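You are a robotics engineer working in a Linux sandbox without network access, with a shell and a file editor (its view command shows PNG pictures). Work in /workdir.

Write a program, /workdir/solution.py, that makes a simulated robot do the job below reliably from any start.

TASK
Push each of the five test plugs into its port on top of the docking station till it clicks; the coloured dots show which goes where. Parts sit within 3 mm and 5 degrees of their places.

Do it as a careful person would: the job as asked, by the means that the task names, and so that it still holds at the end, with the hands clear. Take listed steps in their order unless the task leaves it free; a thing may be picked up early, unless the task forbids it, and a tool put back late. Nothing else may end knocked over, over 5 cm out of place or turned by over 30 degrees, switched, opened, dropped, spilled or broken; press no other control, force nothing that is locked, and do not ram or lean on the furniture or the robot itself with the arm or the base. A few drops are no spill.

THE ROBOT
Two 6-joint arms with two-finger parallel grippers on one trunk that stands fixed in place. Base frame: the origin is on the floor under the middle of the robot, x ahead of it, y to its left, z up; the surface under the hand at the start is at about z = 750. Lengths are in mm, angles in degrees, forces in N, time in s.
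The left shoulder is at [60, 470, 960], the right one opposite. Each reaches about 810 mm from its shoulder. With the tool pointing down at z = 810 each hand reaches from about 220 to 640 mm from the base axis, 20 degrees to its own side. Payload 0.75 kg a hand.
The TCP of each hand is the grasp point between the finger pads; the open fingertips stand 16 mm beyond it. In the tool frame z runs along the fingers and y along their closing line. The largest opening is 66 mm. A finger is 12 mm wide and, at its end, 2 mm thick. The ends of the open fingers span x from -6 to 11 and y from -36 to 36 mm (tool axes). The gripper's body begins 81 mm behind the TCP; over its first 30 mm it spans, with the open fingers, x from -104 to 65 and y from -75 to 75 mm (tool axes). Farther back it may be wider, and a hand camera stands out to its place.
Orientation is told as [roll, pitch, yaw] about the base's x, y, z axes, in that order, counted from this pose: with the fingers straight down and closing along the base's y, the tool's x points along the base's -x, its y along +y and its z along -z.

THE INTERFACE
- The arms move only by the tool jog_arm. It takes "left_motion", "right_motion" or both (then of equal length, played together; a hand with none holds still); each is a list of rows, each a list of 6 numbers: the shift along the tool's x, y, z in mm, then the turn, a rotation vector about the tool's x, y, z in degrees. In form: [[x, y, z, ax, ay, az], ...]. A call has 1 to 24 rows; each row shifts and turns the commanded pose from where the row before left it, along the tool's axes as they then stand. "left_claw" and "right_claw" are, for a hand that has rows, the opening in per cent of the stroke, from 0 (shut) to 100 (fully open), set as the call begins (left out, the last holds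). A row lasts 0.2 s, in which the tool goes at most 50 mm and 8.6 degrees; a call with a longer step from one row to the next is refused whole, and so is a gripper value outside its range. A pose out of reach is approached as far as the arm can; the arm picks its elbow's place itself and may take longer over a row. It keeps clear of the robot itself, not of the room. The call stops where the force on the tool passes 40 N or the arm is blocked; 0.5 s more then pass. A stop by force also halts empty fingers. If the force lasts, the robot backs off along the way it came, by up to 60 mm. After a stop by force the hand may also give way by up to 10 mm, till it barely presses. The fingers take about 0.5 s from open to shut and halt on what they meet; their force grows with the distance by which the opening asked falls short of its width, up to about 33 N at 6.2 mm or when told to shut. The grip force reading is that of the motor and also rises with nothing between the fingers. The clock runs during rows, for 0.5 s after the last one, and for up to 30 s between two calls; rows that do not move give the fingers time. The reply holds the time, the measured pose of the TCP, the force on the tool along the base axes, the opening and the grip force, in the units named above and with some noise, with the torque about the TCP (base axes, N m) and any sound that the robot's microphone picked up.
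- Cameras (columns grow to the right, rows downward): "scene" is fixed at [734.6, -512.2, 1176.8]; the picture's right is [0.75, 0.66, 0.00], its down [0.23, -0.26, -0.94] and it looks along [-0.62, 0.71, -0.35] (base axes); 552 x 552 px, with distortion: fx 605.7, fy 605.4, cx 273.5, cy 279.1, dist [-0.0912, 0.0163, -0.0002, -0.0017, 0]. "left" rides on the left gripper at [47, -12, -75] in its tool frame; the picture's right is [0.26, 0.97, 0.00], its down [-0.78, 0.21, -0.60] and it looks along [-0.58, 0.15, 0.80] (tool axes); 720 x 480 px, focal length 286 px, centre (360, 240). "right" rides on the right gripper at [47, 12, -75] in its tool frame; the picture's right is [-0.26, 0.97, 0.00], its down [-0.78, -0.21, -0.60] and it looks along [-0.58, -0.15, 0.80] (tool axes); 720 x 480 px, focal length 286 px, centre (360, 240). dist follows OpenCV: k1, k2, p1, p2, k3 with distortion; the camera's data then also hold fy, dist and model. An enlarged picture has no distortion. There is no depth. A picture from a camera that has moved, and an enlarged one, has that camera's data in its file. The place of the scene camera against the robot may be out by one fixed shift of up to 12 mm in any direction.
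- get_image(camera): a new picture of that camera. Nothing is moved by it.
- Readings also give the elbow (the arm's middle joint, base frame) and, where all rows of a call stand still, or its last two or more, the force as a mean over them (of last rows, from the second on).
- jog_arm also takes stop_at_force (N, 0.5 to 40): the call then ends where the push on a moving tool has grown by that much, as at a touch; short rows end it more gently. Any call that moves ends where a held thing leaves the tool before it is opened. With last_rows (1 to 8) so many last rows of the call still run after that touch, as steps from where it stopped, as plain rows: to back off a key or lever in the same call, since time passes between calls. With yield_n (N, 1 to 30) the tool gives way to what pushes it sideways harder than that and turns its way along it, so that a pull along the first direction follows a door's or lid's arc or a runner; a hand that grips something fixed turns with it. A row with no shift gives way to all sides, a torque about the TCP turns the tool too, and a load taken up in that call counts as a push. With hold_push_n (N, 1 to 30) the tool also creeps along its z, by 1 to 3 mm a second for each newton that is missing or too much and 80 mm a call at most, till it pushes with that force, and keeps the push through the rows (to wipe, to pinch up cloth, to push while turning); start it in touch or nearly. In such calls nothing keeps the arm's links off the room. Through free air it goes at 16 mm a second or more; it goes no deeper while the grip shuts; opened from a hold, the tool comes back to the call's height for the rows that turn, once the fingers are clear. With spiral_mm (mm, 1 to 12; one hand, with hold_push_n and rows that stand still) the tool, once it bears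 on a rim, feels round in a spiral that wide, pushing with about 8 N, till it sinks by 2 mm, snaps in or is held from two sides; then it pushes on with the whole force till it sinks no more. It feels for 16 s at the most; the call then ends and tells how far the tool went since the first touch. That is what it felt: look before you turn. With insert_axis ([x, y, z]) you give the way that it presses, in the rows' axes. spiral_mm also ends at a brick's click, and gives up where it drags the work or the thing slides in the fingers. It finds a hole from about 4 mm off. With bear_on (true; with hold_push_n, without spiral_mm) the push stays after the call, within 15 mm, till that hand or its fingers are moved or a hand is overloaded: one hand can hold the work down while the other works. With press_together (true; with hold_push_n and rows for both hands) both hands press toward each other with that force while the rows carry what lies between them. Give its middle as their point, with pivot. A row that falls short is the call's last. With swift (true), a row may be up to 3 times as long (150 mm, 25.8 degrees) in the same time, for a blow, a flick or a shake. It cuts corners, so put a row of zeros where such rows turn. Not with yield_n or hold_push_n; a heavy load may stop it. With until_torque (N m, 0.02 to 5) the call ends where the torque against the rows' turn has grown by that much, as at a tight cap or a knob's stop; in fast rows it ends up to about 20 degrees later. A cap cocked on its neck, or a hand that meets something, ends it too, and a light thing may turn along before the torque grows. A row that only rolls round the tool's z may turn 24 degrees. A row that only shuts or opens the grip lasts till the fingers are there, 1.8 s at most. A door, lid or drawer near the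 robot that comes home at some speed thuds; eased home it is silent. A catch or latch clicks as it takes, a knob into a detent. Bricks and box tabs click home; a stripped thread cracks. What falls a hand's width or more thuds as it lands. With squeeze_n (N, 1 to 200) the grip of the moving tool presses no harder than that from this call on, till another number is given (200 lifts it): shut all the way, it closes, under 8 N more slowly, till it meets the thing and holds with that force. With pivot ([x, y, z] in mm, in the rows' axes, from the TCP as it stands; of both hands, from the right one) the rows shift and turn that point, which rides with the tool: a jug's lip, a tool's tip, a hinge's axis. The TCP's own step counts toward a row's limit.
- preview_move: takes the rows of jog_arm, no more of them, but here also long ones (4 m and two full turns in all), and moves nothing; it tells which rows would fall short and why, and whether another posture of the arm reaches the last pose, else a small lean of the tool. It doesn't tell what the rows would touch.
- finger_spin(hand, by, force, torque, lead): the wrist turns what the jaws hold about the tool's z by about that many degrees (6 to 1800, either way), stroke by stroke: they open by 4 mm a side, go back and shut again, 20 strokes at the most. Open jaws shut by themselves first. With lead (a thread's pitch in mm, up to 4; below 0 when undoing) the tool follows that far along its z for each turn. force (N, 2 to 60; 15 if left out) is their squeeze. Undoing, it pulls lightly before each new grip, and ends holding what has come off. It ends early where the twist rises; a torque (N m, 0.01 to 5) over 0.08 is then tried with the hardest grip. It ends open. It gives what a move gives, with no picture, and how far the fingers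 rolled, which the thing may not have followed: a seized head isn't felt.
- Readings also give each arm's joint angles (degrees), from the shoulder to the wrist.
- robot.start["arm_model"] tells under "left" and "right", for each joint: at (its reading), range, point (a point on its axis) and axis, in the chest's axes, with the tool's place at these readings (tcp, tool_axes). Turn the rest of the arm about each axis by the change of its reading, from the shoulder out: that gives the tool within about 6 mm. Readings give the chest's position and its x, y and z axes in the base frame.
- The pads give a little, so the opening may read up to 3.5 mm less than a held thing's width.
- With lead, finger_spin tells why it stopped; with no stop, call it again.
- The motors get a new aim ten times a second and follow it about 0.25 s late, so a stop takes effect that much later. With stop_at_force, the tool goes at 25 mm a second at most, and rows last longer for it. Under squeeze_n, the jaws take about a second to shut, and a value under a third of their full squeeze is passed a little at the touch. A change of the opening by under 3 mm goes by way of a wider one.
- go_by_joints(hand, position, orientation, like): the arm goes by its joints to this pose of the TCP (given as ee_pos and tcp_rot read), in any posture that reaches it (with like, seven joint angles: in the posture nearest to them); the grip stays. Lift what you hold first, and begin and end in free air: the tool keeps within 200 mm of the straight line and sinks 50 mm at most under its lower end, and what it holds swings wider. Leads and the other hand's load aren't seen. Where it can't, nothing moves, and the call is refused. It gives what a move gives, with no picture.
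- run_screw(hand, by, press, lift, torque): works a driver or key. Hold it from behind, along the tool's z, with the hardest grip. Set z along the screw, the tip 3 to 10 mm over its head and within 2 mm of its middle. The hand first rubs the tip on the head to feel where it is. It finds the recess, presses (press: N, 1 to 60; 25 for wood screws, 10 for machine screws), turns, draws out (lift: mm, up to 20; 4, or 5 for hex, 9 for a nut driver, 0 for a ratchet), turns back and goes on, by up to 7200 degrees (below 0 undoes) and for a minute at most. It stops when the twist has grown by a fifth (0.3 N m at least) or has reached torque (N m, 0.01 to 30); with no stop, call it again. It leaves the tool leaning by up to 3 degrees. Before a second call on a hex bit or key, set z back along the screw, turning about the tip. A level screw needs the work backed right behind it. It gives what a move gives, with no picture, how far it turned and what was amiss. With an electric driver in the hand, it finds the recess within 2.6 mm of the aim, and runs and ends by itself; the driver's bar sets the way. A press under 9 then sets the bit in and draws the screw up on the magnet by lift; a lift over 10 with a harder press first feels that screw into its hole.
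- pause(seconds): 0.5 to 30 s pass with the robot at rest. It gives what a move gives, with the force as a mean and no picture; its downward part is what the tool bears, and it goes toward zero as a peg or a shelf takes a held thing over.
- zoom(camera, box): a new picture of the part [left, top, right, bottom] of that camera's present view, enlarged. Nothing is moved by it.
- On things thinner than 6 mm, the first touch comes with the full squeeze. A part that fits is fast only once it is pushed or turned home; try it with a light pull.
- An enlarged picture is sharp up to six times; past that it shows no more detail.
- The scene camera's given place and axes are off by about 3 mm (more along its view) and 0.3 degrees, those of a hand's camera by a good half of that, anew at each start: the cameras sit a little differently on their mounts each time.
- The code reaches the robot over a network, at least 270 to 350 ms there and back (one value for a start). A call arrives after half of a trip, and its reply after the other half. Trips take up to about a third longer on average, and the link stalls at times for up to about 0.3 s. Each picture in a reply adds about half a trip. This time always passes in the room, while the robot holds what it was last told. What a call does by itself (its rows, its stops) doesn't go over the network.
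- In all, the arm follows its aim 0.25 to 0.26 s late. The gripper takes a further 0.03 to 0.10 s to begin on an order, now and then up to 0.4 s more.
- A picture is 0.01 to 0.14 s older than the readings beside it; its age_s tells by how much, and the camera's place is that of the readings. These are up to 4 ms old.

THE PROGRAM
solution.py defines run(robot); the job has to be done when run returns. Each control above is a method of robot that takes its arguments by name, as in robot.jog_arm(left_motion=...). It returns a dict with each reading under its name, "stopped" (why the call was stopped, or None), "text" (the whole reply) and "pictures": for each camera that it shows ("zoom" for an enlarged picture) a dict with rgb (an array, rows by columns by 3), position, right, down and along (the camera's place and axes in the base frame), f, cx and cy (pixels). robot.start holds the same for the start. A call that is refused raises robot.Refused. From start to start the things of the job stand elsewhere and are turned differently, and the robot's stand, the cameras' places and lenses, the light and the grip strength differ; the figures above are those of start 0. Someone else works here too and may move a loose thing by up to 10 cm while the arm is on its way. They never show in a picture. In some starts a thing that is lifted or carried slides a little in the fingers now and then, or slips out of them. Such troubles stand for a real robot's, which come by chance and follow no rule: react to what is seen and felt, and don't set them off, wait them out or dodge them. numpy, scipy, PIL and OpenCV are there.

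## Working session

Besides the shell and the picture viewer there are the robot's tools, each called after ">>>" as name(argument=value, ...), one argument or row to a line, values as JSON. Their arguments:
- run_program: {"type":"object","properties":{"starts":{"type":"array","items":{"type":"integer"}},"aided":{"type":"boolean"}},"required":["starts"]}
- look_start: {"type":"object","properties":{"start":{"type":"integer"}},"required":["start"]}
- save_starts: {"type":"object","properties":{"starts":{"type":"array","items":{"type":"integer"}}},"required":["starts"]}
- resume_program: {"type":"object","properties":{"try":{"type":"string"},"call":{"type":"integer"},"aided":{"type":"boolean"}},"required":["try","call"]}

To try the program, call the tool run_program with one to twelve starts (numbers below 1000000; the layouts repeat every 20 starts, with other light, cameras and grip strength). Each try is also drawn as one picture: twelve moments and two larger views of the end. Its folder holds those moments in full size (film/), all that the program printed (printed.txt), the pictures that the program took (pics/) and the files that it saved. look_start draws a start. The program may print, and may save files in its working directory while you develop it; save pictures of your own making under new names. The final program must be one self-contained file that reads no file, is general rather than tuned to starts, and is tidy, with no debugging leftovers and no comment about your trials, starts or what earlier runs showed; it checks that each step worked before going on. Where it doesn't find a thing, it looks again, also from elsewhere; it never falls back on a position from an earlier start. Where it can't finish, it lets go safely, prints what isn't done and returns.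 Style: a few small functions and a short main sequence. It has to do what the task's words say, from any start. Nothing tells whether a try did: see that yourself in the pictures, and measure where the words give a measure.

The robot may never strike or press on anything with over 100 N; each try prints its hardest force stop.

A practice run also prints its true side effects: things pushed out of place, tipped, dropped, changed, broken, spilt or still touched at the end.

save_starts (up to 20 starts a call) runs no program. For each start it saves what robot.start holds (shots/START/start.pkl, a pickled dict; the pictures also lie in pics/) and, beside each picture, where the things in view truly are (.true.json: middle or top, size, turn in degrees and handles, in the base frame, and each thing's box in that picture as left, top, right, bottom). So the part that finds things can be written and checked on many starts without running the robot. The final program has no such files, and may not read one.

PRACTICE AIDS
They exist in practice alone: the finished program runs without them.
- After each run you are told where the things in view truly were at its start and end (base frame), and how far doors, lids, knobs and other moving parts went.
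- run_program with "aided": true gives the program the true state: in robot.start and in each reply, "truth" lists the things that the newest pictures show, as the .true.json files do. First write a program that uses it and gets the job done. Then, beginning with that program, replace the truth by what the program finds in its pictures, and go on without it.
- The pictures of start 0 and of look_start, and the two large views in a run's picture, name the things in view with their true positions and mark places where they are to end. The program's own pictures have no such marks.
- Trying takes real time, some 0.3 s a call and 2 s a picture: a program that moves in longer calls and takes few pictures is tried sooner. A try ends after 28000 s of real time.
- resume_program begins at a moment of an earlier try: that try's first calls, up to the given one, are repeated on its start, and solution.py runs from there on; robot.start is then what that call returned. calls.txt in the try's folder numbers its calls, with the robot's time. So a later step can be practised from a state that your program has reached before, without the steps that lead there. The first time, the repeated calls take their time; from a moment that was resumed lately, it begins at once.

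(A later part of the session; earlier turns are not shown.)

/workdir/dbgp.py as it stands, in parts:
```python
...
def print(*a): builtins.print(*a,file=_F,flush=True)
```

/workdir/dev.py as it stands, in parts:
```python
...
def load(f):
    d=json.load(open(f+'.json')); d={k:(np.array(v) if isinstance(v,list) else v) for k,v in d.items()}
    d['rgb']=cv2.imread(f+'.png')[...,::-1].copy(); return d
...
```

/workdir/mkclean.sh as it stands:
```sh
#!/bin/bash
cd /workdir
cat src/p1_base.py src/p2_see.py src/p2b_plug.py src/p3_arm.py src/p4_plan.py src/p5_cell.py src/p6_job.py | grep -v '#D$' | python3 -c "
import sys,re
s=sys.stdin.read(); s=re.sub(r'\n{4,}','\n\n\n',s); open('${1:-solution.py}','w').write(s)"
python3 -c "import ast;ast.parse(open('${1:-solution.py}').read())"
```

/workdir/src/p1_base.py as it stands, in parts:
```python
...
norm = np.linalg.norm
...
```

```bash
cd /workdir; sed -n 764,836p runs/031_start1552/dbg.txt | cut -c1-230; ls runs/031_start1552/ | head -20; cat vis.py | head -40
```

```text
 632.6 PLAN white right 9.18 open 31.0 lean -90.0 [ 531.27 -264.06  755.5 ] skew 0.0 stretch 508.95
 637.6       jog r 1 {'right_claw': 46.96969696969697} [ 405.76 -240.79  893.51] F [ 0.2 -0.5 -5.7] w 30.7  
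 639.0       jog r 2  [ 406.3  -241.12  920.43] F [-0.2 -0.8 -6.8] w 30.7  
 639.0       follow right xyz [ 0.63 -0.36 -1.12] stretch 387.01
 644.9       jog r 24  [ 288.78 -128.58  928.09] F [-5.6 -9.9 -2.6] w 30.7  
 646.1       jog r 2  [ 285.46 -125.19  929.61] F [-5.7 -9.3 -1.8] w 30.7  
 646.1       follow right xyz [ 1.11 -0.74 -0.4 ] stretch 446.77
 649.1       jog r 10  [ 286.14 -123.4   799.58] F [1.1 3.1 4.4] w 30.7  
 649.1       follow right xyz [1.82 0.92 3.09] stretch 413.92
 649.1 == near white
 649.1    [view 70 right f=748]
 649.1    refit white 0.9 1 [ 0.1  -0.21 -0.05 -0.12  0.01 -0.63]
 649.1    refit white 0.95 1 [-3.19 -4.77 -0.45  0.94  0.38  1.08]
 649.1    refit white 0.89 1 [ 0.1  -0.21 -0.45  0.25  0.81  0.52]
 649.1    refit white 0.95 1 [ 2.45 -2.1  -0.7   1.38  1.19  2.33]
 649.1    find white 0.92 [ 271.75 -129.9   755.87] [0.9  0.44 0.01] [0.92 0.91 0.8  0.79 0.79]
 649.1    TRUTH [([284.0, -129.0, 755.0], 116.0, 90)] dock [[410.0, -197.0, 797.0]]
 649.1    change [ 0.16 -0.31 -0.47  0.35  0.84  0.71]
 654.7       jog r 2  [ 285.23 -125.5   788.62] F [-2.1 -2.5  2.7] w 30.7  
 654.7       follow right xyz [ 0.54 -1.86 -0.66] stretch 410.97
 654.7    miss [-0.55  1.97  0.65] [-0.11 -0.   -0.22]
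 655.8       jog r 1  [ 285.42 -124.19  788.72] F [-5.7 -9.   1.6] w 30.7  
 655.8       follow right xyz [ 0.74 -0.56 -0.56] stretch 412.93
 655.8    miss [-0.74  0.72  0.57] [ 0.06 -0.15  0.38]
 657.3       jog r 3  [ 284.98 -123.35  773.39] F [0.4 0.5 4.2] w 30.7  
 657.3       follow right xyz [ 0.3   0.28 -0.89] stretch 413.1
 657.3 == between white
 657.3    [view 71 right f=699]
 657.3    refit white 0.1 1 [ 0.   -0.    3.52  3.39 -1.   -0.57]
 659.4       jog r 1  [ 284.64 -122.06  775.9 ] F [ 5.8  8.  -4.6] w 30.7  
 659.4       follow right xyz [-0.    1.58  2.61] stretch 410.8
 659.4    miss [-0.01 -1.51 -2.65] [-0.59  0.32  0.16]
 662.1       jog r 9  [ 282.88 -125.09  766.81] F [-1.5 -3.4 12. ] w 30.6  
 662.1    pushed 2 [-0.13  0.35 -0.16 -1.79 -1.58  0.53]
 663.6       jog r 3  [ 282.   -125.51  767.1 ] F [-4.5 -6.  -1.2] w 31.1  
 665.1       jog r 3 {'right_claw': 24.242424242424242} [ 282.37 -124.5   766.91] F [1.7 1.6 0.2] w 16.0  
 665.1    grasp off [-2.5  -0.13  0.35] headroom 0.5
 667.0       jog r 4 {'right_claw': 0.0} [ 282.08 -124.61  767.1 ] F [-2.3 -3.4 -0.9] w 0.0  
 668.7       jog r 3 {'right_claw': 46.96969696969697} [ 282.17 -124.29  767.21] F [-0.9 -1.3  0. ] w 31.0  
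 671.0       jog r 7  [ 281.76 -124.98  796.97] F [-0.5 -1.4 -7.4] w 31.0  
 671.0       follow right xyz [-0.42 -0.53 -0.23] stretch 412.1
 671.0 FAILED The white plug the fingers did not close on it squarely
 671.0 PLAN white right 9.18 open 31.0 lean 90.0 [ 531.27 -264.06  755.5 ] skew 0.0 stretch 506.31
 675.6       jog r 1 {'right_claw': 46.96969696969697} [ 282.45 -123.67  798.67] F [ 0.9  0.2 -6.8] w 31.0  
 678.4       jog r 9  [ 282.82 -124.45  921.21] F [-1.1 -1.3 -6.5] w 31.0  
 678.4       follow right xyz [ 0.37 -0.65 -3.46] stretch 441.46
 684.2       jog r 24  [ 288.07 -122.15  925.02] F [-6.  -7.7 -0.7] w 31.0  
 688.8       jog r 18  [ 292.04 -120.86  928.62] F [-2.3 -3.   0.2] w 31.0  
 688.8       follow right xyz [ 0.98 -0.48 -1.37] stretch 453.31
 691.6       jog r 10  [ 290.3  -116.89  800.79] F [2.6 2.8 3.4] w 31.0  
 691.6       follow right xyz [-0.66  3.51  3.46] stretch 421.03
 691.6 == near white
 691.6    [view 72 right f=711]
 691.6    refit white 0.24 1 [ 0.   -0.    3.69 -2.38 -0.36  0.33]
 691.6    refit white 0.22 1 [-1.33  7.2  -1.74 -2.16  1.04 -1.26]
 691.6    refit white 0.2 1 [ 0.   -0.01 -5.58 -2.06 -2.73  1.57]
 691.6    refit white 0.19 1 [-0.29 -1.39  3.12 -1.79 -2.24  3.22]
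 691.6    find white -0.02 [ 269.96 -132.38  756.46] [0.95 0.33 0.01] [-0.02 -0.04 -0.29 -0.31 -0.42]
 691.6    TRUTH [([305.0, -58.0, 756.0], 119.0, 90)] dock [[410.0, -197.0, 797.0]]
 700.5       jog r 9  [ 288.28 -118.21  923.64] F [-0.7 -1.4 -5.8] w 31.0  
 700.5       follow right xyz [-1.97 -1.02 -2.12] stretch 447.91
 703.3       jog r 9  [ 260.7  -124.12 1029.19] F [ 1.3  1.  -4.6] w 31.0  
 703.3       follow right xyz [ 0.59 -0.42 -0.81] stretch 502.46
 704.9       jog r 3 {'right_claw': 100.0} [ 261.1  -124.32 1029.68] F [-0.9 -0.4 -5.3] w 66.1  
 704.9 == scan
 704.9    [view 73 right f=285]
 704.9    places white [(0.78, array([305., -54., 756.])), (0.7, array([463.,   8., 756.])), (0.49, array([ 642., -209.,  756.])), (0.5, array([ 376., -114.,  756.])), (0.39, array([ 479., -365.,  756.])), (0.45, array([ 367., -26
 704.9 == far white
 704.9    [view 74 right f=1713]
 704.9    find white 0.96 [292.99 -61.57 754.55] [0.86 0.51 0.  ] [0.96 0.85 0.61 0.45 0.45]
 704.9    TRUTH [([305.0, -58.0, 756.0], 119.0, 90)] dock [[410.0, -197.0, 797.0]]
 704.9 FAILED The white plug it did not show where it had been
 704.9 PLAN white right 13.83 open 31.0 lean 100.0 [ 531.27 -264.06  755.5 ] skew 0.0 stretch 520.47
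calls.txt
dbg.txt
film
film.png
pics
printed.txt
solution.py
view000.pkl
view001.pkl
view002.pkl
view003.pkl
view004.pkl
view005.pkl
view006.pkl
view007.pkl
view008.pkl
view009.pkl
view010.pkl
view011.pkl
view012.pkl
import itertools
import cv2
import numpy as np
from scipy.ndimage import gaussian_filter1d, map_coordinates
from scipy.optimize import least_squares
from scipy.spatial.transform import Rotation

def turn(v):
    return Rotation.from_rotvec(np.asarray(v, float), degrees=True).as_matrix()
def rotvec(R):
    return Rotation.from_matrix(R).as_rotvec(degrees=True)
def frame(R=np.eye(3), p=(0, 0, 0)):
    T = np.eye(4); T[:3, :3], T[:3, 3] = R, p
    return T
inv = np.linalg.inv
def apply(T, P):
    return np.asarray(P, float) @ T[:3, :3].T + T[:3, 3]
def unit(v):
    return v / np.maximum(np.linalg.norm(v, axis=-1, keepdims=True), 1e-9)

class View:
    def __init__(self, pic):
        self.rgb = np.asarray(pic['rgb'])
        self.f, self.c = pic['f'], np.array([pic['cx'], pic['cy']]) - 0.5
        u, _, v = np.linalg.svd(np.array([pic['right'], pic['down'], pic['along']]).T)
        self.T = frame(u @ v, pic['position'])
    def project(self, P, T=None):
        T = self.T if T is None else T
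        c = (P - T[:3, 3]) @ T[:3, :3]
        return c[..., :2] / np.maximum(c[..., 2:], 1.0) * self.f + self.c
    def ray(self, uv):
        d = (np.asarray(uv, float) - self.c) / self.f
        return np.concatenate([d, np.ones(d.shape[:-1] + (1,))], -1) @ self.T[:3, :3].T
    def at_height(self, uv, z):
        d = self.ray(uv)
        return self.T[:3, 3] + d * (z - self.T[2, 3]) / d[..., 2:]
    def inside(self, uv, m=3):
        return (uv > m).all(-1) & (uv < np.array(self.rgb.shape[1::-1]) - 1 - m).all(-1)

PORTY = dict(red=90., yellow=45., green=0., blue=-45., white=-90.)
```

```bash
cd /workdir; python3 - <<'E'
import pickle,cv2,numpy as np
ims=[]
for n in (70,71,72):
    d=pickle.load(open('runs/031_start1552/view%03d.pkl'%n,'rb'))
    im=cv2.imdecode(d['picture']['png'],1)[...,::-1]
    print(n,[ (t['name'],t['centre']) for t in d['truth'] if 'white' in t['name']])
    ims.append(cv2.resize(im,(480,320)))
cv2.imwrite('v/m.jpg',np.hstack(ims))
E
```

```text
70 [('white audio test plug', [284.0, -129.0, 755.0])]
71 [('white audio test plug', [305.0, -58.0, 756.0])]
72 [('white audio test plug', [305.0, -58.0, 756.0])]
```

View /workdir/v/m.jpg

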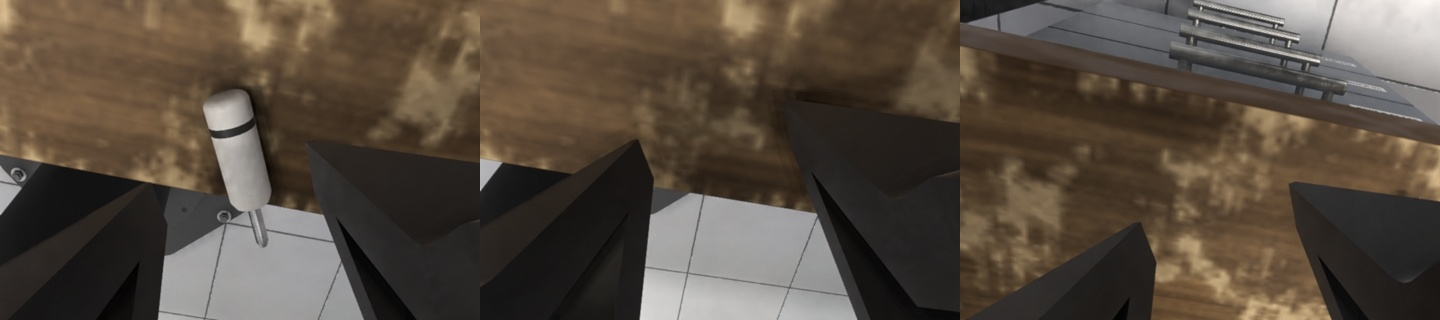

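```bash
cd /workdir; ls runs | tail -70 | tr '\n' ' '; python3 - <<'E'
import glob,re,numpy as np
for f in sorted(glob.glob('runs/0[1-3]*/dbg.txt')):
    L=open(f).read().splitlines()
    last=None;first=None;ev=[];what=''
    for l in L:
        if 'FELT' in l or 'PUSHED' in l or 'THUMB' in l: what=' '.join(l.split()[1:3])
        if ' == ' in l: tag=l.split('== ')[1]
        m=re.search(r'dock \[\[([-\d., ]+)\]\]',l)
        if m and 'TRUTH' in l:
            p=np.array(eval(m.group(1)))
            if first is None: first=p
            if last is not None and np.linalg.norm(p-last)>0.5: ev.append((tag,(p-last)[:2].astype(int).tolist()))
            last=p
    if first is not None: print(f.split('/')[1],(last-first)[:2],ev)
E
```

```text
014_start3 015_start15 016_start11 017_start1 017_start11 017_start12 017_start15 017_start16 017_start3 018_start22 018_start24 018_start25 018_start26 018_start27 018_start28 018_start29 019_start20 019_start30 019_start33 019_start34 019_start37 019_start38 019_start39 020_start1047 020_start1048 020_start1049 020_start2041 020_start2043 020_start3052 020_start3055 020_start4056 020_start5051 020_start6066 021_start1047 021_start1048 021_start3052 021_start7000 021_start7005 021_start7011 022_start100 022_start1068 022_start1189 022_start221 022_start342 022_start463 022_start584 022_start705 022_start826 022_start947 023_start1310 023_start1431 023_start1552 023_start1673 023_start1794 023_start1915 023_start2036 023_start2157 023_start2278 023_start2399 024_start1310 025_start1310 026_start1310 027_start1310 028_start1310 029_start5 030_start16 031_start1310 031_start1552 031_start2036 031_start56 013_start0 [  0. -10.] [('pressed green', [0, -3]), ('pressed white', [0, -7])]
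013_start12 [ 0. -1.] [('pressed green', [0, -1])]
014_start11 [  0. -13.] [('pressed yellow', [0, -1]), ('pressed blue', [0, 5]), ('over blue', [0, -10]), ('over white', [0, -7]), ('over white', [0, 3]), ('over white', [0, -3]), ('over white', [0, 2]), ('over white', [0, -2]), ('down white', [0, 2]), ('far white', [0, -2])]
014_start12 [ 0. -1.] [('pressed green', [-1, -2]), ('last yellow', [1, 1]), ('pressed yellow', [0, -1]), ('pressed yellow', [0, -3]), ('pressed blue', [-1, 0]), ('near red', [1, 0]), ('pressed red', [0, 5]), ('pressed white', [0, 1]), ('over white', [0, -3]), ('over white', [0, -1]), ('pressed white', [0, -3]), ('down white', [0, 1]), ('over white', [0, -1]), ('over white', [0, 3]), ('down white', [0, 2])]
014_start15 [ 0. -4.] [('held yellow', [0, -1]), ('pressed blue', [0, -1]), ('pressed white', [0, -2])]
014_start16 [ 0. -2.] [('pressed yellow', [0, -2])]
014_start18 [ 0. -3.] [('pressed blue', [0, -1]), ('pressed green', [-1, -2]), ('near white', [1, 0])]
014_start3 [0. 0.] [('pressed green', [0, 1]), ('pressed blue', [0, 1]), ('pressed white', [-1, 0]), ('pressed white', [1, 0]), ('near yellow', [-1, 0]), ('pressed red', [0, -2]), ('inspect', [1, 0])]
015_start15 [ 0. -1.] [('gripped0 blue', [0, -1]), ('gripped90 blue', [-1, 0]), ('pushed90 blue', [1, 0])]
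016_start11 [ 0. -2.] [('pressed green', [0, -1]), ('pressed red', [0, -1])]
017_start1 [ 0. -1.] [('pressed green', [0, -1]), ('pressed yellow', [0, 1]), ('pressed yellow', [-1, 0]), ('near red', [1, 0]), ('high red', [0, -1]), ('pressed blue', [0, 1]), ('pressed blue', [-1, -1]), ('inspect blue', [1, 0])]
017_start11 [ 0. -2.] [('pressed green', [0, -1]), ('pressed yellow', [0, -2]), ('pressed yellow', [0, 1])]
017_start12 [ 0. -2.] [('pressed green', [0, -1]), ('pressed yellow', [0, 1]), ('pressed white', [0, -1]), ('near red', [0, -1])]
017_start15 [ 0. -2.] [('pressed green', [-1, 0]), ('near yellow', [1, 0]), ('pressed white', [0, -2])]
017_start16 [ 0. -2.] [('near blue', [0, -1]), ('pressed yellow', [0, -1])]
017_start3 [ 0. -1.] [('pressed green', [0, -1])]
018_start22 [ 0. -1.] [('pressed blue', [0, 1]), ('pressed blue', [-1, 0]), ('near red', [1, 0]), ('pressed red', [0, -1]), ('pressed white', [-1, 0]), ('pressed white', [1, 0]), ('pressed yellow', [0, -1])]
018_start24 [ 0. -2.] [('pressed white', [0, -1]), ('pressed blue', [0, -1])]
018_start25 [0. 1.] [('pressed green', [0, -1]), ('pressed white', [0, 2])]
018_start26 [ 0. -1.] [('pressed white', [0, -1])]
018_start27 [0. 0.] []
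018_start28 [0. 4.] [('last blue', [1, 0]), ('pressed blue', [0, 0]), ('high blue', [-2, 0]), ('last blue', [1, 0]), ('pressed blue', [-1, 1]), ('high blue', [1, 2]), ('pressed blue', [-1, 2]), ('down blue', [1, 0]), ('pressed yellow', [0, -1])]
018_start29 [ 0. -3.] [('near white', [0, 1]), ('pressed white', [0, -1]), ('high white', [0, -2]), ('pressed white', [0, -1])]
019_start20 [ 0. -1.] [('pressed white', [0, -1])]
019_start30 [0. 0.] [('near blue', [0, 1]), ('pressed blue', [0, -1])]
019_start33 [0. 0.] [('pressed blue', [1, 0]), ('near yellow', [-1, 0])]
019_start34 [ 0. -2.] [('pressed green', [0, -2]), ('pressed blue', [0, 1]), ('pressed yellow', [0, -1])]
019_start37 [0. 0.] []
019_start38 [0. 0.] []
019_start39 [ 0. -2.] [('pressed green', [0, -1]), ('pressed white', [0, -1]), ('pressed blue', [0, -1]), ('pressed blue', [0, 1])]
020_start1047 [0. 2.] [('pressed blue', [0, 1]), ('near yellow', [0, 1])]
020_start1048 [ 0. -2.] [('pressed blue', [0, -1]), ('pressed white', [0, -1])]
020_start1049 [ 0. -1.] [('pressed yellow', [0, -1])]
020_start2041 [0. 0.] []
020_start2043 [0. 2.] [('pressed red', [0, 2])]
020_start3052 [ 0. -1.] [('pressed red', [0, -1])]
020_start3055 [ 0. -1.] [('near yellow', [0, -1])]
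020_start4056 [0. 0.] []
020_start5051 [ 0. -2.] [('pressed yellow', [1, 0]), ('near green', [-1, -1]), ('last green', [0, 1]), ('pressed green', [0, -2])]
020_start6066 [0. 0.] []
021_start1047 [0. 0.] [('pressed blue', [0, -1]), ('pressed blue', [0, 1])]
021_start1048 [ 0. -2.] [('pressed blue', [0, -1]), ('pressed green', [0, -1])]
021_start3052 [ 0. -2.] [('pressed red', [0, -2])]
021_start7000 [ 0. -1.] [('pressed white', [0, -1])]
021_start7005 [ 0. -1.] [('pressed white', [0, -1])]
021_start7011 [0. 0.] []
029_start5 [0. 0.] []
031_start1310 [0. 1.] [('pressed yellow', [0, 1])]
031_start1552 [ 0. -4.] [('pressed yellow', [0, -2]), ('pressed white', [0, -2])]
031_start2036 [0. 0.] []
031_start56 [ 0. -1.] [('pressed white', [0, -1])]
```

```bash
cd /workdir; ./mkclean.sh; wc -l solution.py; awk 'length>120' solution.py | wc -l; grep -n "trace\|_T\[\|tag(\|tell(\|keep(\|pickle\|open(" solution.py; python3 -m pyflakes solution.py 2>&1 | head; python3 - <<'E'
import ast,re
s=open('solution.py').read(); t=ast.parse(s)
names=set()
for n in ast.walk(t):
    if isinstance(n,(ast.FunctionDef,ast.ClassDef)): names.add(n.name)
for n in t.body:
    if isinstance(n,ast.Assign):
        for x in ast.walk(n):
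            if isinstance(x,ast.Name) and isinstance(x.ctx,ast.Store): names.add(x.id)
print([n for n in names if len(re.findall(r'\b'+n+r'\b',s))<2])
E
cp solution.py cand_032.py; rm -rf src_old5; cp -r src src_old5
```

```text
1776 solution.py
0
python3.13: No module named pyflakes
[]
```

>>> run_program(
  starts=[8010,8131,8252,8373,8494,8615,8736,8857,8978,9099],
)

```text
start 8010: the program ran to its end; ended at 1001 s after 446 calls; force stops 0; side effects: none; picture: runs/032_start8010/film.png
truly, at the start (base frame, mm): red usb test plug middle [448.0, 39.0, 784.0], turned 2.0 degrees; yellow video test plug middle [434.0, 101.0, 768.0], turned -118.0 degrees; green network test plug middle [302.0, -37.0, 771.0], turned 155.0 degrees; blue charging test plug middle [368.0, 36.0, 783.0], turned 2.0 degrees; white audio test plug middle [481.0, 91.0, 755.0], turned 26.0 degrees; docking station middle [360.0, -145.0, 797.0], turned -90.0 degrees; test plug rack middle [408.0, 38.0, 761.0], turned 2.0 degrees; microfibre cloth middle [613.0, 88.0, 753.0]
truly, at the end (base frame, mm): red usb test plug middle [360.0, -58.0, 849.0], turned -91.0 degrees; yellow video test plug middle [360.0, -102.0, 846.0], turned -90.0 degrees; green network test plug middle [360.0, -147.0, 845.0], turned 90.0 degrees; blue charging test plug middle [360.0, -190.0, 847.0], turned 90.0 degrees; white audio test plug middle [359.0, -235.0, 843.0], turned 46.0 degrees; docking station middle [360.0, -146.0, 797.0], turned -90.0 degrees; laptop bottom cover middle [610.0, 393.0, 752.0], turned -95.0 degrees; kitchen scale tare button middle [584.0, -240.0, 769.0], slid to -0.0 (shut 0.0, open 2.0)
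truly, parts that move: kitchen scale tare button slides from 0 (shut) to 2 (open) mm: -0 at the start, -0 to -0 on the way, -0 at the end; fume fan switch slides from 0 (shut) to 12 (open) mm: 0 at the start, 0 to 0 on the way, 0 at the end; fume fan rotor turns from 0 (shut) to 360 (open) degrees: -0 at the start, -0 to -0 on the way, -0 at the end
The white plug: it did not show where it had been.
All five plugs clicked home.

start 8131: the program ran to its end; ended at 772 s after 342 calls; force stops 0; side effects: none; picture: runs/032_start8131/film.png
truly, at the start (base frame, mm): red usb test plug middle [534.0, 83.0, 784.0], turned -5.0 degrees; yellow video test plug middle [346.0, 92.0, 768.0], turned -82.0 degrees; green network test plug middle [439.0, 180.0, 771.0], turned -134.0 degrees; blue charging test plug middle [455.0, 90.0, 783.0], turned -5.0 degrees; white audio test plug middle [533.0, 199.0, 755.0], turned -89.0 degrees; docking station middle [460.0, -95.0, 797.0], turned -90.0 degrees; test plug rack middle [494.0, 86.0, 761.0], turned -5.0 degrees
truly, at the end (base frame, mm): red usb test plug middle [460.0, -9.0, 849.0], turned -90.0 degrees; yellow video test plug middle [460.0, -52.0, 846.0], turned -90.0 degrees; green network test plug middle [460.0, -97.0, 845.0], turned 91.0 degrees; blue charging test plug middle [460.0, -141.0, 847.0], turned 91.0 degrees; white audio test plug middle [460.0, -184.0, 843.0], turned 64.0 degrees; docking station middle [460.0, -96.0, 797.0], turned -90.0 degrees; test plug rack middle [494.0, 86.0, 761.0], turned -5.0 degrees
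truly, parts that move: kitchen scale tare button slides from 0 (shut) to 2 (open) mm: -0 at the start, -0 to -0 on the way, -0 at the end; fume fan switch slides from 0 (shut) to 12 (open) mm: 0 at the start, 0 to 0 on the way, 0 at the end; fume fan rotor turns from 0 (shut) to 360 (open) degrees: -0 at the start, -0 to -0 on the way, -0 at the end
All five plugs clicked home.

start 8252: the program ran to its end; ended at 913 s after 424 calls; force stops 0; side effects: none; picture: runs/032_start8252/film.png
truly, at the start (base frame, mm): red usb test plug middle [479.0, 27.0, 784.0], turned 6.0 degrees; yellow video test plug middle [330.0, 55.0, 760.0], turned 3.0 degrees; green network test plug middle [476.0, 109.0, 771.0], turned 30.0 degrees; blue charging test plug middle [399.0, 19.0, 783.0], turned 6.0 degrees; white audio test plug middle [284.0, -129.0, 755.0], turned 116.0 degrees; docking station middle [410.0, -195.0, 797.0], turned -90.0 degrees; test plug rack middle [439.0, 23.0, 761.0], turned 6.0 degrees; kitchen scale tare button middle [634.0, -290.0, 769.0], slid to -0.0 (shut 0.0, open 2.0); kitchen scale middle [720.0, -235.0, 759.0], turned -90.0 degrees
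truly, at the end (base frame, mm): red usb test plug middle [410.0, -108.0, 849.0], turned 90.0 degrees; yellow video test plug middle [410.0, -152.0, 846.0], turned 91.0 degrees; green network test plug middle [410.0, -196.0, 845.0], turned -90.0 degrees; blue charging test plug middle [410.0, -240.0, 847.0], turned 90.0 degrees; white audio test plug middle [409.0, -284.0, 843.0], turned -167.0 degrees; docking station middle [410.0, -196.0, 797.0], turned -90.0 degrees; kitchen scale tare button middle [634.0, -290.0, 769.0], slid to -0.0 (shut 0.0, open 2.0); laptop bottom cover middle [660.0, 343.0, 752.0], turned -95.0 degrees
truly, parts that move: kitchen scale tare button slides from 0 (shut) to 2 (open) mm: -0 at the start, -0 to -0 on the way, -0 at the end; fume fan switch slides from 0 (shut) to 12 (open) mm: 0 at the start, 0 to 0 on the way, 0 at the end; fume fan rotor turns from 0 (shut) to 360 (open) degrees: -0 at the start, -0 to -0 on the way, -0 at the end
All five plugs clicked home.

start 8373: the program ran to its end; ended at 765 s after 335 calls; force stops 0; side effects: none; picture: runs/032_start8373/film.png
truly, at the start (base frame, mm): red usb test plug middle [461.0, 45.0, 784.0], turned -9.0 degrees; yellow video test plug middle [420.0, 132.0, 768.0], turned -158.0 degrees; green network test plug middle [308.0, -29.0, 771.0], turned -50.0 degrees; blue charging test plug middle [382.0, 58.0, 783.0], turned -9.0 degrees; white audio test plug middle [349.0, 141.0, 755.0], turned 10.0 degrees; docking station middle [410.0, -145.0, 797.0], turned -90.0 degrees; test plug rack middle [422.0, 51.0, 761.0], turned -9.0 degrees; kitchen scale tare button middle [634.0, -240.0, 769.0], slid to -0.0 (shut 0.0, open 2.0)
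truly, at the end (base frame, mm): red usb test plug middle [410.0, -57.0, 849.0], turned -91.0 degrees; yellow video test plug middle [410.0, -101.0, 846.0], turned 90.0 degrees; green network test plug middle [410.0, -145.0, 845.0], turned -90.0 degrees; blue charging test plug middle [410.0, -189.0, 847.0], turned 90.0 degrees; white audio test plug middle [410.0, -233.0, 843.0], turned 103.0 degrees; docking station middle [410.0, -145.0, 797.0], turned -90.0 degrees; laptop bottom cover middle [660.0, 393.0, 752.0], turned -95.0 degrees; kitchen scale tare button middle [634.0, -240.0, 769.0], slid to -0.0 (shut 0.0, open 2.0); test plug rack middle [421.0, 52.0, 761.0], turned -9.0 degrees
truly, parts that move: kitchen scale tare button slides from 0 (shut) to 2 (open) mm: -0 at the start, -0 to -0 on the way, -0 at the end; fume fan switch slides from 0 (shut) to 12 (open) mm: 0 at the start, 0 to 0 on the way, 0 at the end
All five plugs clicked home.

start 8494: the program ran to its end; ended at 854 s after 398 calls; force stops 0; side effects: none; picture: runs/032_start8494/film.png
truly, at the start (base frame, mm): red usb test plug middle [386.0, 44.0, 784.0], turned 0.0 degrees; yellow video test plug middle [306.0, 121.0, 768.0], turned -95.0 degrees; green network test plug middle [467.0, 125.0, 771.0], turned 113.0 degrees; blue charging test plug middle [306.0, 44.0, 783.0], turned 0.0 degrees; white audio test plug middle [486.0, 74.0, 755.0], turned -150.0 degrees; docking station middle [360.0, -145.0, 797.0], turned -90.0 degrees; test plug rack middle [346.0, 44.0, 761.0], turned 0.0 degrees; kitchen scale tare button middle [584.0, -240.0, 769.0], slid to -0.0 (shut 0.0, open 2.0); microfibre cloth middle [613.0, 88.0, 753.0]; kitchen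 scale middle [670.0, -185.0, 759.0], turned -90.0 degrees
truly, at the end (base frame, mm): red usb test plug middle [360.0, -58.0, 849.0], turned -90.0 degrees; yellow video test plug middle [360.0, -103.0, 846.0], turned 89.0 degrees; green network test plug middle [360.0, -147.0, 845.0], turned 90.0 degrees; blue charging test plug middle [360.0, -190.0, 847.0], turned 90.0 degrees; white audio test plug middle [360.0, -235.0, 843.0], turned 31.0 degrees; docking station middle [360.0, -147.0, 797.0], turned -90.0 degrees; laptop bottom cover middle [610.0, 393.0, 752.0], turned -95.0 degrees; kitchen scale tare button middle [584.0, -240.0, 769.0], slid to -0.0 (shut 0.0, open 2.0); test plug rack middle [346.0, 45.0, 761.0], turned 1.0 degrees
truly, parts that move: kitchen scale tare button slides from 0 (shut) to 2 (open) mm: -0 at the start, -0 to -0 on the way, -0 at the end; fume fan rotor turns from 0 (shut) to 360 (open) degrees: -0 at the start, -0 to -0 on the way, -0 at the end; fume fan switch slides from 0 (shut) to 12 (open) mm: 0 at the start, 0 to 0 on the way, 0 at the end
All five plugs clicked home.

start 8615: the program ran to its end; ended at 840 s after 377 calls; force stops 0; side effects: none; picture: runs/032_start8615/film.png
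truly, at the start (base frame, mm): red usb test plug middle [407.0, 5.0, 784.0], turned 0.0 degrees; yellow video test plug middle [361.0, -33.0, 768.0], turned 40.0 degrees; green network test plug middle [283.0, -49.0, 771.0], turned -68.0 degrees; blue charging test plug middle [327.0, 5.0, 783.0], turned 0.0 degrees; white audio test plug middle [477.0, 5.0, 755.0], turned 172.0 degrees; docking station middle [360.0, -195.0, 797.0], turned -90.0 degrees; test plug rack middle [367.0, 5.0, 761.0], turned 0.0 degrees; microfibre cloth middle [613.0, 38.0, 753.0]; kitchen scale tare button middle [584.0, -290.0, 769.0], slid to -0.0 (shut 0.0, open 2.0); kitchen scale middle [670.0, -235.0, 759.0], turned -90.0 degrees
truly, at the end (base frame, mm): red usb test plug middle [360.0, -107.0, 849.0], turned 91.0 degrees; yellow video test plug middle [360.0, -151.0, 846.0], turned 91.0 degrees; green network test plug middle [360.0, -195.0, 845.0], turned -91.0 degrees; blue charging test plug middle [360.0, -239.0, 847.0], turned -90.0 degrees; white audio test plug middle [359.0, -283.0, 843.0], turned 170.0 degrees; docking station middle [360.0, -195.0, 797.0], turned -90.0 degrees; kitchen scale tare button middle [584.0, -290.0, 769.0], slid to -0.0 (shut 0.0, open 2.0); laptop bottom cover middle [610.0, 343.0, 752.0], turned -95.0 degrees
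truly, parts that move: kitchen scale tare button slides from 0 (shut) to 2 (open) mm: -0 at the start, -0 to -0 on the way, -0 at the end; fume fan switch slides from 0 (shut) to 12 (open) mm: 0 at the start, 0 to 0 on the way, 0 at the end; fume fan rotor turns from 0 (shut) to 360 (open) degrees: -0 at the start, -0 to -0 on the way, -0 at the end
All five plugs clicked home.

start 8736: the program ran to its end; ended at 942 s after 430 calls; force stops 0; side effects: none; picture: runs/032_start8736/film.png
truly, at the start (base frame, mm): red usb test plug middle [490.0, 112.0, 784.0], turned 2.0 degrees; yellow video test plug middle [557.0, 41.0, 768.0], turned -72.0 degrees; green network test plug middle [564.0, 210.0, 771.0], turned 161.0 degrees; blue charging test plug middle [410.0, 109.0, 783.0], turned 2.0 degrees; white audio test plug middle [565.0, -43.0, 755.0], turned 97.0 degrees; docking station middle [460.0, -95.0, 797.0], turned -90.0 degrees; test plug rack middle [450.0, 110.0, 761.0], turned 2.0 degrees; kitchen scale tare button middle [684.0, -190.0, 769.0], slid to -0.0 (shut 0.0, open 2.0)
truly, at the end (base frame, mm): red usb test plug middle [460.0, -7.0, 849.0], turned -91.0 degrees; yellow video test plug middle [460.0, -51.0, 846.0], turned -89.0 degrees; green network test plug middle [460.0, -95.0, 845.0], turned 91.0 degrees; blue charging test plug middle [460.0, -139.0, 847.0], turned 90.0 degrees; white audio test plug middle [459.0, -183.0, 843.0], turned 42.0 degrees; docking station middle [460.0, -95.0, 797.0], turned -90.0 degrees; test plug rack middle [450.0, 111.0, 761.0], turned 2.0 degrees
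truly, parts that move: kitchen scale tare button slides from 0 (shut) to 2 (open) mm: -0 at the start, -0 to -0 on the way, -0 at the end; tools drawer slides from 0 (shut) to 380 (open) mm: 0 at the start, 0 to 0 on the way, 0 at the end; cables drawer slides from 0 (shut) to 380 (open) mm: 0 at the start, 0 to 0 on the way, 0 at the end; fume fan rotor turns from 0 (shut) to 360 (open) degrees: -0 at the start, -0 to -0 on the way, -0 at the end; fume fan switch slides from 0 (shut) to 12 (open) mm: 0 at the start, 0 to 0 on the way, 0 at the end; drives drawer slides from 0 (shut) to 380 (open) mm: 0 at the start, 0 to 0 on the way, 0 at the end
All five plugs clicked home.

start 8857: the program ran to its end; ended at 845 s after 403 calls; force stops 0; side effects: none; picture: runs/032_start8857/film.png
truly, at the start (base frame, mm): red usb test plug middle [407.0, 55.0, 784.0], turned 0.0 degrees; yellow video test plug middle [449.0, -88.0, 768.0], turned 106.0 degrees; green network test plug middle [273.0, 112.0, 771.0], turned 163.0 degrees; blue charging test plug middle [327.0, 55.0, 783.0], turned 0.0 degrees; white audio test plug middle [471.0, -118.0, 755.0], turned -72.0 degrees; docking station middle [360.0, -145.0, 797.0], turned -90.0 degrees; test plug rack middle [367.0, 55.0, 761.0], turned 0.0 degrees; microfibre cloth middle [613.0, 88.0, 753.0]; kitchen scale tare button middle [584.0, -240.0, 769.0], slid to -0.0 (shut 0.0, open 2.0); laptop bottom cover middle [610.0, 393.0, 752.0], turned -95.0 degrees; steel screw dish middle [750.0, 150.0, 765.0], turned -90.0 degrees; kitchen scale middle [670.0, -185.0, 759.0], turned -90.0 degrees
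truly, at the end (base frame, mm): red usb test plug middle [360.0, -59.0, 849.0], turned -90.0 degrees; yellow video test plug middle [360.0, -103.0, 846.0], turned 89.0 degrees; green network test plug middle [360.0, -147.0, 845.0], turned -90.0 degrees; blue charging test plug middle [360.0, -191.0, 847.0], turned 91.0 degrees; white audio test plug middle [360.0, -235.0, 843.0], turned 77.0 degrees; docking station middle [360.0, -146.0, 797.0], turned -90.0 degrees; laptop bottom cover middle [610.0, 393.0, 752.0], turned -95.0 degrees; kitchen scale tare button middle [584.0, -240.0, 769.0], slid to -0.0 (shut 0.0, open 2.0); test plug rack middle [367.0, 54.0, 761.0], turned 0.0 degrees
truly, parts that move: kitchen scale tare button slides from 0 (shut) to 2 (open) mm: -0 at the start, -0 to -0 on the way, -0 at the end; fume fan switch slides from 0 (shut) to 12 (open) mm: 0 at the start, 0 to 0 on the way, 0 at the end; fume fan rotor turns from 0 (shut) to 360 (open) degrees: -0 at the start, -0 to -0 on the way, -0 at the end
All five plugs clicked home.

start 8978: the program ran to its end; ended at 816 s after 378 calls; force stops 0; side effects: none; picture: runs/032_start8978/film.png
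truly, at the start (base frame, mm): red usb test plug middle [411.0, 125.0, 784.0], turned 5.0 degrees; yellow video test plug middle [449.0, 202.0, 768.0], turned -172.0 degrees; green network test plug middle [435.0, 7.0, 771.0], turned 32.0 degrees; blue charging test plug middle [331.0, 119.0, 783.0], turned 5.0 degrees; white audio test plug middle [415.0, 27.0, 756.0], turned 95.0 degrees; docking station middle [360.0, -95.0, 797.0], turned -90.0 degrees; test plug rack middle [371.0, 122.0, 761.0], turned 5.0 degrees; kitchen scale tare button middle [584.0, -190.0, 769.0], slid to -0.0 (shut 0.0, open 2.0); kitchen scale middle [670.0, -135.0, 759.0], turned -90.0 degrees
truly, at the end (base frame, mm): red usb test plug middle [360.0, -5.0, 849.0], turned -91.0 degrees; yellow video test plug middle [360.0, -49.0, 846.0], turned 90.0 degrees; green network test plug middle [360.0, -93.0, 845.0], turned 89.0 degrees; blue charging test plug middle [360.0, -137.0, 847.0], turned -90.0 degrees; white audio test plug middle [360.0, -181.0, 843.0], turned -79.0 degrees; docking station middle [360.0, -93.0, 797.0], turned -90.0 degrees; laptop bottom cover middle [610.0, 443.0, 752.0], turned -95.0 degrees; test plug rack middle [371.0, 122.0, 761.0], turned 4.0 degrees; kitchen scale tare button middle [584.0, -190.0, 769.0], slid to -0.0 (shut 0.0, open 2.0)
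truly, parts that move: kitchen scale tare button slides from 0 (shut) to 2 (open) mm: -0 at the start, -0 to -0 on the way, -0 at the end; fume fan switch slides from 0 (shut) to 12 (open) mm: 0 at the start, 0 to 0 on the way, 0 at the end; drives drawer slides from 0 (shut) to 380 (open) mm: 0 at the start, 0 to 0 on the way, 0 at the end; fume fan rotor turns from 0 (shut) to 360 (open) degrees: -0 at the start, -0 to -0 on the way, -0 at the end
All five plugs clicked home.

start 9099: the program ran to its end; ended at 777 s after 381 calls; force stops 0; side effects: none; picture: runs/032_start9099/film.png
truly, at the start (base frame, mm): red usb test plug middle [407.0, 105.0, 784.0], turned 0.0 degrees; yellow video test plug middle [433.0, 53.0, 768.0], turned -45.0 degrees; green network test plug middle [259.0, 196.0, 771.0], turned 99.0 degrees; blue charging test plug middle [327.0, 105.0, 783.0], turned 0.0 degrees; white audio test plug middle [457.0, 169.0, 755.0], turned -157.0 degrees; docking station middle [360.0, -95.0, 797.0], turned -90.0 degrees; laptop bottom cover middle [610.0, 443.0, 752.0], turned -95.0 degrees; test plug rack middle [367.0, 105.0, 761.0], turned 0.0 degrees; microfibre cloth middle [613.0, 138.0, 753.0]; kitchen scale tare button middle [584.0, -190.0, 769.0], slid to -0.0 (shut 0.0, open 2.0)
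truly, at the end (base frame, mm): red usb test plug middle [359.0, -8.0, 849.0], turned -90.0 degrees; yellow video test plug middle [359.0, -52.0, 846.0], turned -90.0 degrees; green network test plug middle [360.0, -96.0, 845.0], turned -91.0 degrees; blue charging test plug middle [360.0, -140.0, 847.0], turned -90.0 degrees; white audio test plug middle [360.0, -184.0, 843.0], turned 45.0 degrees; docking station middle [360.0, -96.0, 797.0], turned -90.0 degrees; laptop bottom cover middle [610.0, 443.0, 752.0], turned -95.0 degrees; test plug rack middle [367.0, 105.0, 761.0], turned 1.0 degrees; kitchen scale tare button middle [584.0, -190.0, 769.0], slid to -0.0 (shut 0.0, open 2.0)
truly, parts that move: kitchen scale tare button slides from 0 (shut) to 2 (open) mm: -0 at the start, -0 to -0 on the way, -0 at the end; fume fan switch slides from 0 (shut) to 12 (open) mm: 0 at the start, 0 to 0 on the way, 0 at the end; fume fan rotor turns from 0 (shut) to 360 (open) degrees: -0 at the start, -0 to -0 on the way, -0 at the end
All five plugs clicked home.
```

```bash
cd /workdir; cp solution.py good_032.py
```

```text
(no output)
```

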